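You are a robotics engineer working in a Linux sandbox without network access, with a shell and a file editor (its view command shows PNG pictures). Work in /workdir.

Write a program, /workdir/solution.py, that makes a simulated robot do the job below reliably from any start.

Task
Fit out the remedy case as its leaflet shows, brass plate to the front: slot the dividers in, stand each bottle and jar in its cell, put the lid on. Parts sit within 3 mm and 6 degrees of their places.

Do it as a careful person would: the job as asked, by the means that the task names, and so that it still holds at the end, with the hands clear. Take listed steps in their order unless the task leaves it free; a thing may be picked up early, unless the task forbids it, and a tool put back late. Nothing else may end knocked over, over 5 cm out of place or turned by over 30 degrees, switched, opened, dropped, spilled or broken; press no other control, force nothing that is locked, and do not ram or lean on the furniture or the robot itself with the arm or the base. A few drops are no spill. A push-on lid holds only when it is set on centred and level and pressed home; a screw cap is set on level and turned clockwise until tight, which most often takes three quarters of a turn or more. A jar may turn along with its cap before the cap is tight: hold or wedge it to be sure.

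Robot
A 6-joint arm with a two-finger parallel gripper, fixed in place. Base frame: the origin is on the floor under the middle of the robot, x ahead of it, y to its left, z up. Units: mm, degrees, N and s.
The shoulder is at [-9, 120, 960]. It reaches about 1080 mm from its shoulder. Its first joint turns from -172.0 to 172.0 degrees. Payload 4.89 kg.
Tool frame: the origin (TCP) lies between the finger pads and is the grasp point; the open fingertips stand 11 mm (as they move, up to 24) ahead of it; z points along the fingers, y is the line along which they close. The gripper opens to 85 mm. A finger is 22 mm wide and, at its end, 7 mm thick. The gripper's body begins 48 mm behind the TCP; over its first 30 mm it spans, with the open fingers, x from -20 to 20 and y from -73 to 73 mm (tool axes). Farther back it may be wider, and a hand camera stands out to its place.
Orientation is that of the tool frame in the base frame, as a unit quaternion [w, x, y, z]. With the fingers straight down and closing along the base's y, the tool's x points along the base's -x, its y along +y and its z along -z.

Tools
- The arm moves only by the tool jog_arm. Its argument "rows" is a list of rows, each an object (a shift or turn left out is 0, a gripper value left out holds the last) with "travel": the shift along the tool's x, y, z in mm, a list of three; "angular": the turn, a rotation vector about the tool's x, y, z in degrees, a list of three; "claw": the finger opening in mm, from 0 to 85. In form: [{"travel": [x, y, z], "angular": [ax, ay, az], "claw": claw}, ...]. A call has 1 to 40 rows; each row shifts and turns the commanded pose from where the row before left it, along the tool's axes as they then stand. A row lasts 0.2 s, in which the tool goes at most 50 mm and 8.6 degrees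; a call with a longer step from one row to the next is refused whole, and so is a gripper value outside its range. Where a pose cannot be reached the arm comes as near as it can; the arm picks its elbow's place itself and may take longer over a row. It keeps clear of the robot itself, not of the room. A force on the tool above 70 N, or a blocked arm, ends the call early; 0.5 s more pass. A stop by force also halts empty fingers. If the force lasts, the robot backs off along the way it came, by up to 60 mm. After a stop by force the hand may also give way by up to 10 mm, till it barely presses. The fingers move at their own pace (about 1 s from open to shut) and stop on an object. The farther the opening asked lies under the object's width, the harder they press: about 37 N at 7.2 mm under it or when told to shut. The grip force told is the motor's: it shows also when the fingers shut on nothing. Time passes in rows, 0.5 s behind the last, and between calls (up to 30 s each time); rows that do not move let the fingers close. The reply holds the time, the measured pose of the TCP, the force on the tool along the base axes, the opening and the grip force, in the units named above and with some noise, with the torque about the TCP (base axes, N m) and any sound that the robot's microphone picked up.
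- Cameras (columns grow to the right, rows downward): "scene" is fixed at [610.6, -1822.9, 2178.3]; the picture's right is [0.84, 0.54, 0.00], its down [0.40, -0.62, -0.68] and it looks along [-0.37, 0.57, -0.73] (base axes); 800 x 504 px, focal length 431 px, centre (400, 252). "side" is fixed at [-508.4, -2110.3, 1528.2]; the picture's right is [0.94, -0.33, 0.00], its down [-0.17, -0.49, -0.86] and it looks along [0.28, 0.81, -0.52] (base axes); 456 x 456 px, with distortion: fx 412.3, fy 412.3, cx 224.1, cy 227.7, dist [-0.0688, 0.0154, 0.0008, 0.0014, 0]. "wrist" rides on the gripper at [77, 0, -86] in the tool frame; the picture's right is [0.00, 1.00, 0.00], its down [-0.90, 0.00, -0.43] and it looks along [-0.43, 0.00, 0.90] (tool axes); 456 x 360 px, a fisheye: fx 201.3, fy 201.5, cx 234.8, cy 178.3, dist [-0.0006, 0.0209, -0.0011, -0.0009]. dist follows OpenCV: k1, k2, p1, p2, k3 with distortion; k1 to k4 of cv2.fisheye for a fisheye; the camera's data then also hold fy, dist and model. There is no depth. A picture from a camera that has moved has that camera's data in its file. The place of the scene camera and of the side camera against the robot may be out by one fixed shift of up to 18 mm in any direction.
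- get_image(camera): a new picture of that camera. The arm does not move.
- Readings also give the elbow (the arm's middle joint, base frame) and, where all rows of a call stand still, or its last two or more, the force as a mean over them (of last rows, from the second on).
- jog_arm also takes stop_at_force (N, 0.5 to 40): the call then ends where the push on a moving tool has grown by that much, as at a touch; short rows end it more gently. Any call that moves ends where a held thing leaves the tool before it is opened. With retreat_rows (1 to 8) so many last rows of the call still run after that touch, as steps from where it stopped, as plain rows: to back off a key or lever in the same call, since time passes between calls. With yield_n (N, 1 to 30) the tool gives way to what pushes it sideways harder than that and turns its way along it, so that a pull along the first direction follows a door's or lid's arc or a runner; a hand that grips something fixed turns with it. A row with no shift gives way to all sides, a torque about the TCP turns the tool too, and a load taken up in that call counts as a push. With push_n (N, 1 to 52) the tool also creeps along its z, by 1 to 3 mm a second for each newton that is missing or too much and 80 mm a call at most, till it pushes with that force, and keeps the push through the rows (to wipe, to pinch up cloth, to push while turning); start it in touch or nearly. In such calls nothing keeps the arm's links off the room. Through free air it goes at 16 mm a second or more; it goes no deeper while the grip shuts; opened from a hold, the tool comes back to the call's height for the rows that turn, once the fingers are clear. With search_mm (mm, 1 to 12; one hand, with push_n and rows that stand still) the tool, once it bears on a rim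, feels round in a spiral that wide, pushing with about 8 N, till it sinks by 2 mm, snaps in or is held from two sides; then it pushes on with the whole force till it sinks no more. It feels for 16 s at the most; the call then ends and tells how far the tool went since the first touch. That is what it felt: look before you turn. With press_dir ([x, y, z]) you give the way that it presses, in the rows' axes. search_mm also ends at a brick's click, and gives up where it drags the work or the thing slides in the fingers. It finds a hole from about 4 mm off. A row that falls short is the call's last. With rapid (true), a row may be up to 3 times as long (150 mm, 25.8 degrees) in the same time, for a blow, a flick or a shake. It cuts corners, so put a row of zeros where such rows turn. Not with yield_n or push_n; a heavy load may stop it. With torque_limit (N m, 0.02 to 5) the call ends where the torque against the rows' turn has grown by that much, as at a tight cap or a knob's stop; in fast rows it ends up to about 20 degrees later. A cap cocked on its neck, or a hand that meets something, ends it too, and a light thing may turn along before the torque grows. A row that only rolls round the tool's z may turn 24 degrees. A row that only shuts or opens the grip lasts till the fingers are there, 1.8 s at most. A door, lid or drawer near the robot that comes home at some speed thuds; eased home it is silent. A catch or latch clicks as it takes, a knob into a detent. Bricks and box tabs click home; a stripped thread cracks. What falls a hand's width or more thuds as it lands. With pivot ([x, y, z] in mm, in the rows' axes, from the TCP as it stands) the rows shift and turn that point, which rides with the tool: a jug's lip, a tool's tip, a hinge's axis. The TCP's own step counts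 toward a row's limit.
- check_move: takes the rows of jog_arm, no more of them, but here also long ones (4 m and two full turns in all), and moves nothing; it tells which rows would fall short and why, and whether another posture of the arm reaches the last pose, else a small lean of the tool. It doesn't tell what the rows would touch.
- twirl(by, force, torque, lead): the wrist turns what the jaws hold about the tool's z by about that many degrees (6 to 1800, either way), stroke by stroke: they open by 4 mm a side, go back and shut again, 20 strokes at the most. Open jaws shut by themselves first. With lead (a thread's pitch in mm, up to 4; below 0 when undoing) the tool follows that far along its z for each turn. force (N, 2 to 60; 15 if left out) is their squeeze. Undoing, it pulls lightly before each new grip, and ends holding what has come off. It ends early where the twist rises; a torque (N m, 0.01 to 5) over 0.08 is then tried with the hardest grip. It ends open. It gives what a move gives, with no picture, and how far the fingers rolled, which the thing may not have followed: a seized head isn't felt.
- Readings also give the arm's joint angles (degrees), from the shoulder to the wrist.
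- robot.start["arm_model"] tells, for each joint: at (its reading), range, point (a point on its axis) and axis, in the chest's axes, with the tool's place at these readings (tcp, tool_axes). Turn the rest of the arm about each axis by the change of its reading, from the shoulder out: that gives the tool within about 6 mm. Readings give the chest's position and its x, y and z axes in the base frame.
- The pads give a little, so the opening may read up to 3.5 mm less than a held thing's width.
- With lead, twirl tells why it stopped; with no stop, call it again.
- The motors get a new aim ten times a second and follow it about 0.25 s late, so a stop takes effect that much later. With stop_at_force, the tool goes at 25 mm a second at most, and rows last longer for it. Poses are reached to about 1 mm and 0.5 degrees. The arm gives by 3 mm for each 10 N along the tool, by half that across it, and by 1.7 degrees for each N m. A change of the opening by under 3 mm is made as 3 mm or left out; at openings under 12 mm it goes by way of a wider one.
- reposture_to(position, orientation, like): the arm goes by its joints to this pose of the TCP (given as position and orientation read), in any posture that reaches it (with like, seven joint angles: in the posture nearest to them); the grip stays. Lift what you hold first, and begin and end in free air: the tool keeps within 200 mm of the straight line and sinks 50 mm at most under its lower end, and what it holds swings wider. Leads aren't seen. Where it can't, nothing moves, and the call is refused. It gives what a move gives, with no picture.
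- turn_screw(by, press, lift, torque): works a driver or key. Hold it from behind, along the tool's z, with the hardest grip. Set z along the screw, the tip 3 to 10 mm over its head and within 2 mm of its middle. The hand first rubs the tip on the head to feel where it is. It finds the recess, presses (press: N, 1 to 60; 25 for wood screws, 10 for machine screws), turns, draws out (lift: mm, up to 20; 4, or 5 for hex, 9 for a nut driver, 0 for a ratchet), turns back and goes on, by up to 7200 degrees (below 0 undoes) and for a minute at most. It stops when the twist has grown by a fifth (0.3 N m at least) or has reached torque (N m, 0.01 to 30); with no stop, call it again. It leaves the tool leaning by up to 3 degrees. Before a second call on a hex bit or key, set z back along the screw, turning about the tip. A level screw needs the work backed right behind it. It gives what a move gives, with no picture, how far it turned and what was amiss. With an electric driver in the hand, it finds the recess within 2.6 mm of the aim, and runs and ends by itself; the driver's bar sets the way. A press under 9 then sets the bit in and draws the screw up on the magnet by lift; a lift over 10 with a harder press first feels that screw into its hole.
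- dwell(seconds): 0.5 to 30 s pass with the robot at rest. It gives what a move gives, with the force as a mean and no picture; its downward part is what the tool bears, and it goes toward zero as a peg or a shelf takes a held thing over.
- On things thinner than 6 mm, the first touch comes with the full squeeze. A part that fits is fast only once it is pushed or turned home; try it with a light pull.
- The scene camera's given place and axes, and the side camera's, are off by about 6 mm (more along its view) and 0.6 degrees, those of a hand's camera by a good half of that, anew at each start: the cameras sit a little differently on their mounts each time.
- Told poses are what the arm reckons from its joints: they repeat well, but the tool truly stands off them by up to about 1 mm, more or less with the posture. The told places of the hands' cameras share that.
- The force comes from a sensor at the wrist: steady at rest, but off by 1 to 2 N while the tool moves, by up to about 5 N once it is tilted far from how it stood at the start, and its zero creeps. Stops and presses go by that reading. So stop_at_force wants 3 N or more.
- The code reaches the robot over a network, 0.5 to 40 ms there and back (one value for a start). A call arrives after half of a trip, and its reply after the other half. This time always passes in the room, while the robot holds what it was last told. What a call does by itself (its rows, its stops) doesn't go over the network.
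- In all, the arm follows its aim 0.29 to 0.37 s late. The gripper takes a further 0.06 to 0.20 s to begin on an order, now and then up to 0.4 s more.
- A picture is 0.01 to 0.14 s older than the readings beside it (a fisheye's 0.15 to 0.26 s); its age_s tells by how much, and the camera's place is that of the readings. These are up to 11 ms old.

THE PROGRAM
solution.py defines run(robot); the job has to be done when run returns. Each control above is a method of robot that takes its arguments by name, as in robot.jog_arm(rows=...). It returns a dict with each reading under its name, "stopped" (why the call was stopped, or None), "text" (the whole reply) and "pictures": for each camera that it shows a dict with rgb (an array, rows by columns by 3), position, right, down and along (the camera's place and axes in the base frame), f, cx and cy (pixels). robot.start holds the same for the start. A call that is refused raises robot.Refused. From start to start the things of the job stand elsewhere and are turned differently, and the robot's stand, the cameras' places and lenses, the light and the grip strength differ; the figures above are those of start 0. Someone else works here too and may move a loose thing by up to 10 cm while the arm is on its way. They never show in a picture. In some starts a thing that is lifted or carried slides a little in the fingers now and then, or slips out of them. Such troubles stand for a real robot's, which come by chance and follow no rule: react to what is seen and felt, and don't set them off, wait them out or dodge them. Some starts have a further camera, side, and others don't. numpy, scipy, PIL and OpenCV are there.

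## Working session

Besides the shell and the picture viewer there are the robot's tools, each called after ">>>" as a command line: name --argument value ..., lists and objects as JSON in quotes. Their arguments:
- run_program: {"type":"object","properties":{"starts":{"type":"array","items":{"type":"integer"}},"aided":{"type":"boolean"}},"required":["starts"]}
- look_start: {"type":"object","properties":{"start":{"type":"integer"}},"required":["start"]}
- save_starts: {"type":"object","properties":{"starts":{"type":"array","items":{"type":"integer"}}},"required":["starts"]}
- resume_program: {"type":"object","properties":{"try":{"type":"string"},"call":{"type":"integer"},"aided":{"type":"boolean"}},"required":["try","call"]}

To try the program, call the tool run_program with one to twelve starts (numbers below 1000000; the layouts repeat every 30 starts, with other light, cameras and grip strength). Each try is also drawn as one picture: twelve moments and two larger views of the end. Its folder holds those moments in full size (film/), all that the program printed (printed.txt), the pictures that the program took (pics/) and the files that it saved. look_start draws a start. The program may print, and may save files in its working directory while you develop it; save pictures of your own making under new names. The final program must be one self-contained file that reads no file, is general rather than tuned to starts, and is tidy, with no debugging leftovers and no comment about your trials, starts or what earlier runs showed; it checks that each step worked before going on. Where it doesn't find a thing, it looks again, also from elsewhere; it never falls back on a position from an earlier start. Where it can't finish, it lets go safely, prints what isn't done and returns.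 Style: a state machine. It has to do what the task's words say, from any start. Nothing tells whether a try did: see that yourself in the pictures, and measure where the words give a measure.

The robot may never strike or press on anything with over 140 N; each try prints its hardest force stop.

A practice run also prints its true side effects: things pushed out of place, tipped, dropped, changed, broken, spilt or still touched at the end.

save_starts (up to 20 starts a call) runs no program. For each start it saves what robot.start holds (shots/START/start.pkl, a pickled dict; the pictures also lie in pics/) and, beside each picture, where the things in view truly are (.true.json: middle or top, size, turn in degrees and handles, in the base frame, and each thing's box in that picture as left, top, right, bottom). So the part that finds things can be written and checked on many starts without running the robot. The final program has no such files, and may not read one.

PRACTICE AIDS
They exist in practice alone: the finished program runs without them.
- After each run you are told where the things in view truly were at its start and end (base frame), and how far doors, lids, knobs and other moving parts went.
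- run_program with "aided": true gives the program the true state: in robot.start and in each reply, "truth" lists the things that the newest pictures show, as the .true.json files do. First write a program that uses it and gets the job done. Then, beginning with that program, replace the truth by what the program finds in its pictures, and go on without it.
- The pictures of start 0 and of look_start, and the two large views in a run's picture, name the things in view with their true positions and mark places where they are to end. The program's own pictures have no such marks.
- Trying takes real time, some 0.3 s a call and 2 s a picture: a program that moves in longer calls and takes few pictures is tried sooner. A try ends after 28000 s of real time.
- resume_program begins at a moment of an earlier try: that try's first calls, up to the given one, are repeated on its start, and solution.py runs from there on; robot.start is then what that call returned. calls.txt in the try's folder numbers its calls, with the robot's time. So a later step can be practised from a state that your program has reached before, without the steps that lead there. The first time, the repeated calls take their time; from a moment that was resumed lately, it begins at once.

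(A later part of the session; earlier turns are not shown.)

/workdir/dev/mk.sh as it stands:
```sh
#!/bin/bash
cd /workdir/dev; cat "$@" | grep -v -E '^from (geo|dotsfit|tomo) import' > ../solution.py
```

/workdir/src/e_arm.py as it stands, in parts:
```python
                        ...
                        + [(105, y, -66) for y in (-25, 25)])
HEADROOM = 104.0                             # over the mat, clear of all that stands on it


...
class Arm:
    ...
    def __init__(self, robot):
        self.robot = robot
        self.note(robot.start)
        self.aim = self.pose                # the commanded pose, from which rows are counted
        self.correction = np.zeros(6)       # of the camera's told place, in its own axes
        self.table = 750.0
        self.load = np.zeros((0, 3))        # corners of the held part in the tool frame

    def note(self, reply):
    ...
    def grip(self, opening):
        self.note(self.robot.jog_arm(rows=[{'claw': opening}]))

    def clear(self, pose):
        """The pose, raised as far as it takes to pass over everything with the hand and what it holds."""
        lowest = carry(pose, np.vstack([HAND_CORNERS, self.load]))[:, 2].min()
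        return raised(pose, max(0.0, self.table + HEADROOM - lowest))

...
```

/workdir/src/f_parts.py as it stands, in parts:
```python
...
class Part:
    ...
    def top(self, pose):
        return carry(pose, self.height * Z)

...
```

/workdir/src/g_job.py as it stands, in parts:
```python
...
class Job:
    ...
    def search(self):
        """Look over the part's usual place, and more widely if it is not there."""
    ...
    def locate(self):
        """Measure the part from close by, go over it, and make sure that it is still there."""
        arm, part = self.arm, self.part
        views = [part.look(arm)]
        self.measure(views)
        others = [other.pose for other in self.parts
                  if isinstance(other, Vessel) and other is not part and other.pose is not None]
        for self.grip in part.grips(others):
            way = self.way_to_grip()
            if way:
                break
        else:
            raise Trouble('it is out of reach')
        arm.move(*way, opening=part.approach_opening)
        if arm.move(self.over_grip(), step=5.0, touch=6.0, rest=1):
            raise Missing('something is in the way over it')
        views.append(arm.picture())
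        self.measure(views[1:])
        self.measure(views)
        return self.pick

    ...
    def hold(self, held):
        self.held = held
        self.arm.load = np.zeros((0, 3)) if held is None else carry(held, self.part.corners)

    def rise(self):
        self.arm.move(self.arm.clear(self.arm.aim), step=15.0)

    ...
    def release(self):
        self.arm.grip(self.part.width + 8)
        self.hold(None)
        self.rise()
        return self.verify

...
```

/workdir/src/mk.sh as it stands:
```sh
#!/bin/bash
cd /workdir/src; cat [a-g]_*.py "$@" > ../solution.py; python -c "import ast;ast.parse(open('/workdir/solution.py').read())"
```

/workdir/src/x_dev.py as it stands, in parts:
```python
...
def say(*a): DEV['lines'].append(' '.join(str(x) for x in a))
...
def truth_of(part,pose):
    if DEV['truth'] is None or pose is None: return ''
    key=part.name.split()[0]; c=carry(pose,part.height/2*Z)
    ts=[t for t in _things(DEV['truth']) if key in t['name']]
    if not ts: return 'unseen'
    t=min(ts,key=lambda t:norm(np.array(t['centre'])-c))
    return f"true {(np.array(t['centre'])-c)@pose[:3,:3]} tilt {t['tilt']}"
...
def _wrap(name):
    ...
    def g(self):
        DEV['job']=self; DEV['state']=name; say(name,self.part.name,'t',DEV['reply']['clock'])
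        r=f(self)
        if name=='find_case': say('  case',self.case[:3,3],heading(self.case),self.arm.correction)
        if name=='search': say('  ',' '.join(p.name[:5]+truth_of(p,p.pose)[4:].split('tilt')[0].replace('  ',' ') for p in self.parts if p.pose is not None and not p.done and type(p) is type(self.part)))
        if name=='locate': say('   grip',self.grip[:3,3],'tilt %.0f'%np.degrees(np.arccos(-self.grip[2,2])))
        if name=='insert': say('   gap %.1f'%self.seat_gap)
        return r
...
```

>>> run_program --starts '[0,1]' --aided true

```text
start 0: the program ran to its end; ended at 756 s after 670 calls; force stops 0; side effects: none; picture: runs/013_start0/film.png
truly, at the start (base frame, mm): short divider middle [760.0, 537.0, 775.0], turned -86.0 degrees; short divider middle [763.0, 497.0, 775.0], turned -86.0 degrees; short divider middle [766.0, 457.0, 775.0], turned -86.0 degrees; short divider middle [769.0, 418.0, 775.0], turned -86.0 degrees; long divider middle [857.0, 485.0, 775.0], turned -86.0 degrees; hawthorn tincture bottle middle [647.0, 57.0, 791.0], turned -86.0 degrees; valerian tincture bottle middle [602.0, 449.0, 791.0], turned -10.0 degrees; arnica tincture bottle middle [726.0, -57.0, 791.0], turned -86.0 degrees; thyme tincture bottle middle [682.0, 381.0, 791.0], turned -86.0 degrees; yarrow tincture bottle middle [666.0, -122.0, 791.0], turned -86.0 degrees; corked violet jar middle [613.0, 556.0, 792.0], turned -86.0 degrees; corked marigold jar middle [719.0, -109.0, 792.0], turned -168.0 degrees; corked sage jar middle [657.0, -2.0, 792.0], turned -86.0 degrees; corked rose jar middle [620.0, 401.0, 792.0], turned -86.0 degrees; corked linden jar middle [719.0, 33.0, 792.0], turned -86.0 degrees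; case lid middle [859.0, -22.0, 796.0], turned -86.0 degrees
truly, at the end (base frame, mm): short divider middle [742.0, 286.0, 782.0], turned -86.0 degrees; short divider middle [748.0, 207.0, 782.0], turned -86.0 degrees; short divider middle [751.0, 166.0, 782.0], turned -85.0 degrees; long divider middle [747.0, 226.0, 782.0], turned -86.0 degrees; hawthorn tincture bottle middle [759.0, 308.0, 801.0], turned -85.0 degrees; valerian tincture bottle middle [763.0, 268.0, 801.0], turned 20.0 degrees; arnica tincture bottle middle [767.0, 228.0, 801.0], turned -115.0 degrees; thyme tincture bottle middle [769.0, 187.0, 801.0], turned -87.0 degrees; yarrow tincture bottle middle [774.0, 148.0, 801.0], turned -85.0 degrees; corked violet jar middle [720.0, 304.0, 802.0], turned -86.0 degrees; corked marigold jar middle [724.0, 263.0, 802.0], turned -168.0 degrees; corked sage jar middle [727.0, 226.0, 802.0], turned -85.0 degrees; corked rose jar middle [730.0, 184.0, 802.0], turned -85.0 degrees; corked linden jar middle [733.0, 144.0, 802.0], turned -86.0 degrees; case lid middle [759.0, 227.0, 848.0], turned -86.0 degrees; remedy case middle [746.0, 226.0, 780.0], turned -86.0 degrees
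short divider 1: it did not go in
short divider 1: it did not go in
The case is fitted out and its lid is on.

start 1: the program ran to its end; ended at 736 s after 602 calls; force stops 0; side effects: none; picture: runs/013_start1/film.png
truly, at the start (base frame, mm): short divider middle [748.0, 346.0, 775.0], turned -94.0 degrees; short divider middle [745.0, 306.0, 775.0], turned -94.0 degrees; short divider middle [743.0, 267.0, 775.0], turned -94.0 degrees; short divider middle [740.0, 227.0, 775.0], turned -94.0 degrees; long divider middle [837.0, 281.0, 775.0], turned -94.0 degrees; hawthorn tincture bottle middle [568.0, -113.0, 791.0], turned -94.0 degrees; valerian tincture bottle middle [599.0, 296.0, 791.0], turned -94.0 degrees; arnica tincture bottle middle [648.0, -234.0, 791.0], turned 163.0 degrees; thyme tincture bottle middle [648.0, 202.0, 791.0], turned -94.0 degrees; yarrow tincture bottle middle [576.0, -276.0, 791.0], turned -8.0 degrees; corked violet jar middle [605.0, 385.0, 792.0], turned -94.0 degrees; corked marigold jar middle [632.0, -298.0, 792.0], turned -94.0 degrees; corked sage jar middle [569.0, -173.0, 792.0], turned -94.0 degrees; corked rose jar middle [590.0, 231.0, 792.0], turned -94.0 degrees; corked linden jar middle [636.0, -148.0, 792.0], turned -94.0 degrees; case lid middle [767.0, -221.0, 796.0], turned -94.0 degrees
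truly, at the end (base frame, mm): short divider middle [697.0, 99.0, 782.0], turned -94.0 degrees; short divider middle [689.0, -20.0, 782.0], turned -94.0 degrees; long divider middle [692.0, 39.0, 782.0], turned -94.0 degrees; hawthorn tincture bottle middle [717.0, 119.0, 801.0], turned -93.0 degrees; valerian tincture bottle middle [716.0, 78.0, 801.0], turned -93.0 degrees; arnica tincture bottle middle [713.0, 37.0, 801.0], turned 166.0 degrees; thyme tincture bottle middle [711.0, -1.0, 801.0], turned -93.0 degrees; yarrow tincture bottle middle [707.0, -41.0, 801.0], turned -7.0 degrees; corked violet jar middle [680.0, 121.0, 802.0], turned -93.0 degrees; corked marigold jar middle [675.0, 80.0, 802.0], turned -88.0 degrees; corked sage jar middle [673.0, 41.0, 802.0], turned -93.0 degrees; corked rose jar middle [671.0, 1.0, 802.0], turned -94.0 degrees; corked linden jar middle [669.0, -40.0, 802.0], turned -94.0 degrees; case lid middle [703.0, 39.0, 848.0], turned -93.0 degrees; remedy case middle [693.0, 39.0, 780.0], turned -94.0 degrees; cream work board middle [693.0, 39.0, 753.0], turned -94.0 degrees
The case is fitted out and its lid is on.
```

```bash
cd /workdir; sed -n 4,32p runs/013_start0/dev.txt; echo ...; grep -A40 -m1 "locate hawth" runs/013_start0/dev.txt | grep -v "^\(pick\|release\|verify\)"; echo ...; grep -A30 "search lid" runs/013_start0/dev.txt;  grep -A30 "search lid" runs/013_start1/dev.txt
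```

```text
   short [ 0.2 -1.6 -1.2]  short [-0.2 -2.4 -1.2]  short [-0.6 -2.3 -1.2]  short [-0.9 -2.2 -1.2] 
locate short divider 1 t 32.0
   fit #10  [ 0.  -1.8  0.   0.   0.   0.2] 0.82 true [ 0.2  0.2 -1.2] tilt 0
   fit #11  [ 0.  -0.2  0.   0.   0.   0.6] 0.90 true [ 0.2  0.4 -1.2] tilt 0
   fit #11  [ 0.  0.  0.  0.  0. -0.] 0.81 true [ 0.2  0.4 -1.2] tilt 0
   grip [14.  0. 40.] tilt 0
pick short divider 1 t 40.0
insert short divider 1 t 50.4
   fit #12  [ 1.1 -0.8 -1.4  0.  -0.2  0. ] 0.83 true [-0.5  0.3 -0.5] tilt 0
   touch 5.0 short of aim [ 0.  -0.6  1.1] F [ 0.4 -0.4 -0.4]
   gap 0.0
draw_out short divider 1 t 68.8
level short divider 1 t 71.6
   touch 20.0 short of aim [ 0.4 -0.4 10.8] F [-0.1  0.2  2.6]
insert short divider 1 t 85.2
   fit #13  [ 0.7 -1.2 -0.5  0.  -0.   0. ] 0.83 true [-0.3  0.4 -0.5] tilt 0
   touch 5.0 short of aim [-1.4 -0.4  5.1] F [ 0.1 -0.1 -0.3]
   gap 0.0
draw_out short divider 1 t 104.2
   fit #15 case [-0.4 -0.2  0.   0.   0.  -0.6] 0.67 
insert short divider 1 t 110.3
   fit #16  [ 0.9 -0.9 -0.7  0.  -0.1  0. ] 0.82 true [-0.9  0.6  0.8] tilt 1
   touch 5.0 short of aim [-0.7 -0.2  4.7] F [0.3 0.4 0.1]
   gap -1.3
release short divider 1 t 131.7
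verify short divider 1 t 135.2
   fit #18 case [-0.6 -0.4  0.   0.   0.  -0.5] 0.81 
   fit #18  [-0.4 -0.1 -1.9  0.   0.5  0. ] 0.74 true [0.4 0.1 0.8] tilt 0
locate short divider 2 t 138.4
...
locate hawthorn bottle t 353.1
   fit #48  [-0.7 -0.2  0.   0.   0.   0. ] 0.84 true [ 0.7  0.1 -1.2] tilt 0 col 0.04
   fit #49  [ 0.6 -0.2  0.   0.   0.   0. ] 0.67 true [ 0.1  0.3 -1.2] tilt 0 col 0.10
   fit #49  [-0.5  0.   0.   0.   0.   0. ] 0.69 true [ 0.6  0.2 -1.2] tilt 0 col 0.07
   grip [ 0.  0. 86.] tilt 0
insert hawthorn bottle t 372.3
   fit #50  [-0.3 -0.8 -2.2 -0.1  1.7  0. ] 0.71 true [-1.6  0.5  1.7] tilt 0
   touch 5.0 short of aim [-0.8 -0.7  3.5] F [ 0.4  0.4 -0.1]
   gap -2.5
   fit #52 case [0.1 0.1 0.  0.  0.  0. ] 0.79 
   fit #52  [-1.3  0.3 -0.3  0.   0.   0. ] 0.72 true [ 0.2  0.6 -0.9] tilt 0
locate valerian bottle t 391.5
   fit #53  [-0.  -0.3  0.   0.   0.   0. ] 0.73 true [ 0.1  0.7 -1.2] tilt 0 col 0.02
   fit #54  [0.1 0.4 0.  0.  0.  0. ] 0.70 true [ 0.   0.3 -1.2] tilt 0 col 0.07
   fit #54  [ 0.  -0.2  0.   0.   0.   0. ] 0.68 true [-0.   0.4 -1.2] tilt 0 col 0.05
   grip [ 0.  0. 86.] tilt 0
insert valerian bottle t 408.3
   fit #55  [-0.6 -0.7 -2.6  0.5  1.   0. ] 0.67 true [0.2 1.1 0.9] tilt 0
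   touch 5.0 short of aim [ 0.3 -0.2  4.1] F [ 0.5  0.5 -0.5]
   gap -1.9
   fit #57 case [-0.   0.3  0.   0.   0.   0.1] 0.73 
   fit #57  [-0.5  0.5  1.2  0.   0.   0. ] 0.80 true [ 0.4 -0.2 -2.3] tilt 0
locate arnica bottle t 426.3
   fit #58  [-0.3 -0.6  0.   0.   0.   0. ] 0.86 true [ 0.1  0.3 -1.2] tilt 0 col 0.08
   fit #59  [0.6 0.1 0.  0.  0.  0. ] 0.68 true [-0.5  0.2 -1.2] tilt 0 col 0.10
   fit #59  [-0.4 -0.1  0.   0.   0.   0. ] 0.73 true [-0.1  0.3 -1.2] tilt 0 col 0.08
   grip [ 0.  0. 86.] tilt 0
insert arnica bottle t 439.9
   fit #60  [ 0.6  0.2 -2.2 -0.3  1.4  0. ] 0.71 true [-1.  -0.   1.4] tilt 1
   touch 5.0 short of aim [-0.8 -0.3  4.3] F [ 0.3  0.7 -0.1]
   gap -1.6
   fit #62 case [ 0.1 -0.1  0.   0.   0.  -0.1] 0.80 
...
search lid t 716.5
   lid [-0.3 -1.2 -0.7] 
locate lid t 723.3
   fit #101  [ 0.4 -0.9  0.   0.   0.   0.2] 0.82 true [-0.7 -0.2 -0.7] tilt 0
   fit #102  [-0.3  0.2  0.   0.   0.   0.1] 0.90 true [-0.4 -0.4 -0.7] tilt 0
   fit #102  [-0.1 -0.1  0.   0.   0.  -0. ] 0.81 true [-0.3 -0.3 -0.7] tilt 0
   grip [ 0.  0. 87.] tilt 0
pick lid t 730.4
insert lid t 738.0
   fit #103  [-0.3  0.6  0.6  0.5  0.1  0.2] 0.96 true [-0.   0.3 -1.3] tilt 0
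   touch 12.0 short of aim [ 0.3 -0.5  5.8] F [-0.1  0.5 -0.3]
   gap -0.2
release lid t 748.8
verify lid t 750.9
   fit #105  [0.1 1.1 5.4 1.2 4.2 0.1] 0.44 true [ 9.4 -0.2 -1.3] tilt 6
search lid t 686.3
   lid [-0.5 -0. -1. ] 
locate lid t 693.7
   fit #97  [ 0.2 -0.3  0.   0.   0.   0. ] 0.89 true [-0.7  0.3 -1. ] tilt 0
   fit #98  [-0.4  0.   0.   0.   0.   0.1] 0.96 true [-0.3  0.2 -1. ] tilt 0
   fit #98  [-0.  0.  0.  0.  0.  0.] 0.89 true [-0.2  0.2 -1. ] tilt 0
   grip [ 0.  0. 87.] tilt 0
pick lid t 701.2
insert lid t 713.2
   fit #99  [-0.3  0.5 -0.   0.   0.1 -0.2] 0.96 true [ 0.1  0.1 -1.1] tilt 0
   touch 12.0 short of aim [0.1 0.4 5.9] F [ 0.6 -0.5 -0.2]
   gap -0.1
release lid t 727.5
verify lid t 730.2
   fit #101  [-4.8  0.7  5.9  0.9  3.6  1. ] 0.39 true [12.5  0.5 -2. ] tilt 6
```

View /workdir/runs/013_start0/film.png

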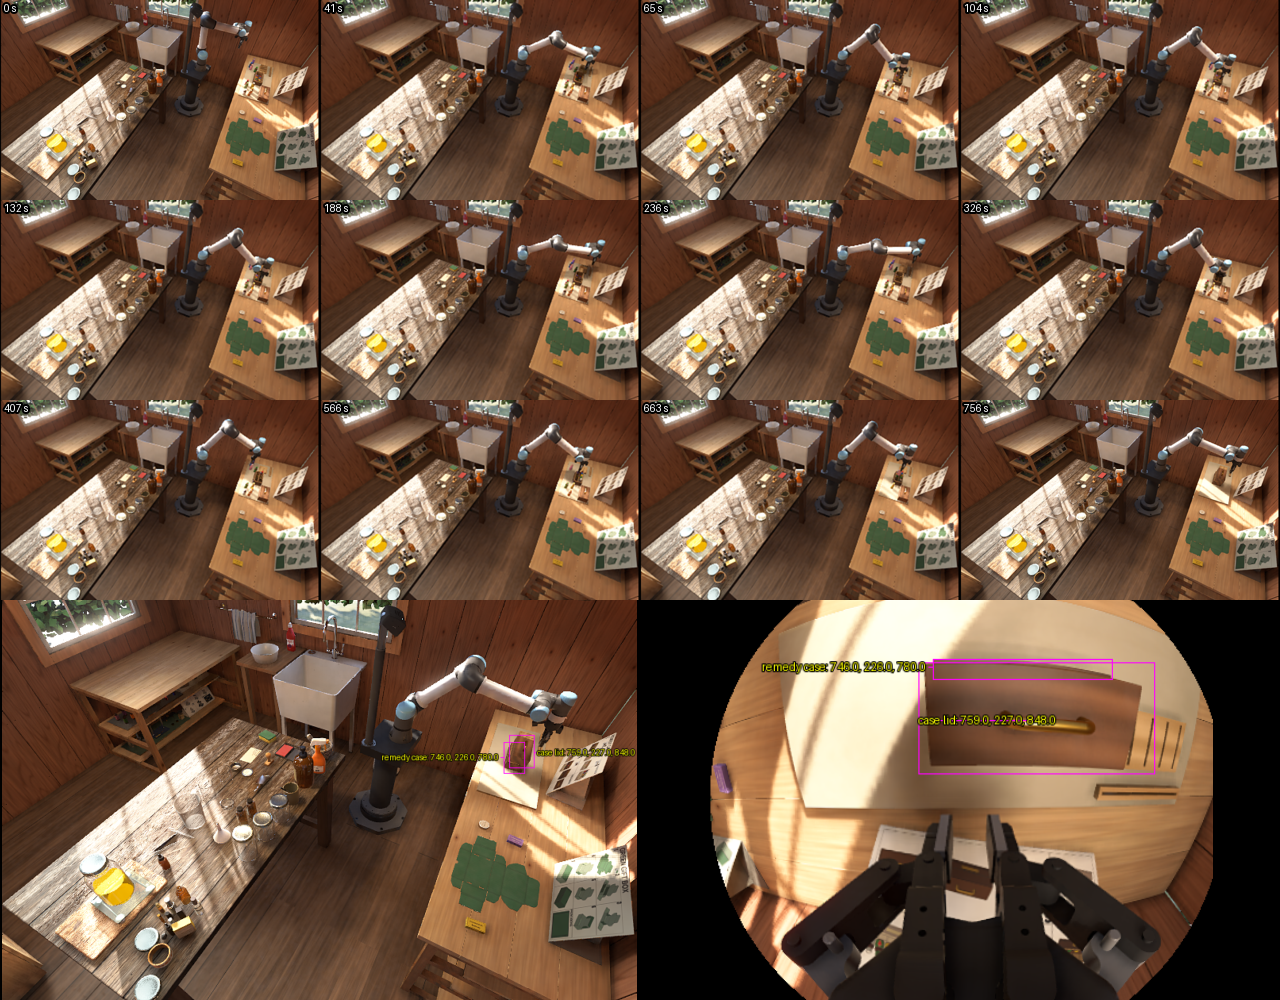

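```bash
cd /workdir/src; python - <<'E'
s=open('e_arm.py').read()
s=s.replace("""HEADROOM = 104.0                             # over the mat, clear of all that stands on it
""","""HEADROOM = 104.0                             # over the mat, clear of all that stands on it till the lid is on
""")
s=s.replace("""        self.table = 750.0
""","""        self.table = 750.0
        self.headroom = HEADROOM
""").replace("self.table + HEADROOM - lowest","self.table + self.headroom - lowest")
open('e_arm.py','w').write(s)
s=open('g_job.py').read()
s=s.replace("""        self.arm.grip(self.part.width + 8)
        self.hold(None)
        self.rise()
        return self.verify""","""        arm, part = self.arm, self.part
        arm.grip(part.width + 8)
        self.hold(None)
        arm.headroom = max(HEADROOM, part.top(part.goal)[2] + 12)
        self.rise()
        return self.verify""")
open('g_job.py','w').write(s)
s=open('x_dev.py').read()
s=s.replace("""        if name=='insert':""","""        if name=='verify' and self.part.name in('linden jar','lid') and DEV['truth']: say('  FINAL',' | '.join(p.name[:5]+truth_of(p,self.case@p.goal)[4:].replace('  ',' ') for p in self.parts if p.done))
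        if name=='insert':""")
open('x_dev.py','w').write(s)
E
./mk.sh x_dev.py; head -2 ../runs/013_start0/dev.txt
cat > /workdir/src/summ.py <<'E'
import sys,glob,re
import numpy as np
def nums(s): return np.array([float(x) for x in s.split()])
for f in sorted(glob.glob(f'/workdir/runs/{sys.argv[1]}_start*/dev.txt'),key=lambda f:int(f.split('start')[1].split('/')[0])):
    L=open(f).read().split('\n'); print('==',f.split('/')[3],'end t',[l for l in L if ' t ' in l and l[0]!=' '][-1].split(' t ')[-1])
    st=''
    for i,l in enumerate(L):
        if l and l[0]!=' ':
            st=l
            if l.split()[0] not in ('find_case','search','locate','pick','insert','release','verify','inspect','retreat'): print(' ',i+1,l,'<-',' '.join(L[i-2].split()[:12]) if l.startswith('draw_out') else '')
        elif l.startswith('  !'): print(' ',i+1,st,l)
        elif 'fit #' in l:
            m=re.search(r'true \[(.*?)\] tilt (\d+)',l); q=float(re.search(r'\] (-?\d\.\d\d)',l).group(1))
            c=nums(re.search(r'\[(.*?)\]',l).group(1))
            bad=q<0.45 or (m and (abs(nums(m.group(1))[:2]).max()>2.5 or int(m.group(2))>2)) or ('case' in l and (abs(c).max()>1.5))
            if st.startswith('insert') and (abs(c[:3]).max()>4 or abs(c[3:]).max()>3.5): bad=True
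            if bad: print(' ',i+1,st.split(' t ')[0],re.sub(' +',' ',l))
        elif 'FINAL' in l:
            bad=[p for p in l.split('|') if 'true' not in p and '[' in p and (abs(nums(re.search(r'\[(.*?)\]',p).group(1))).max()>2.6 or int(p.split('tilt')[1])>2)]
            if bad: print('  FINAL',bad)
E
```

```text
find_case short divider 1 t 0.0
  case [748.9 225.6 753.2] 4.754985238508107 [-3.1  5.8 -5.3  0.1  0.7  0.1]
```

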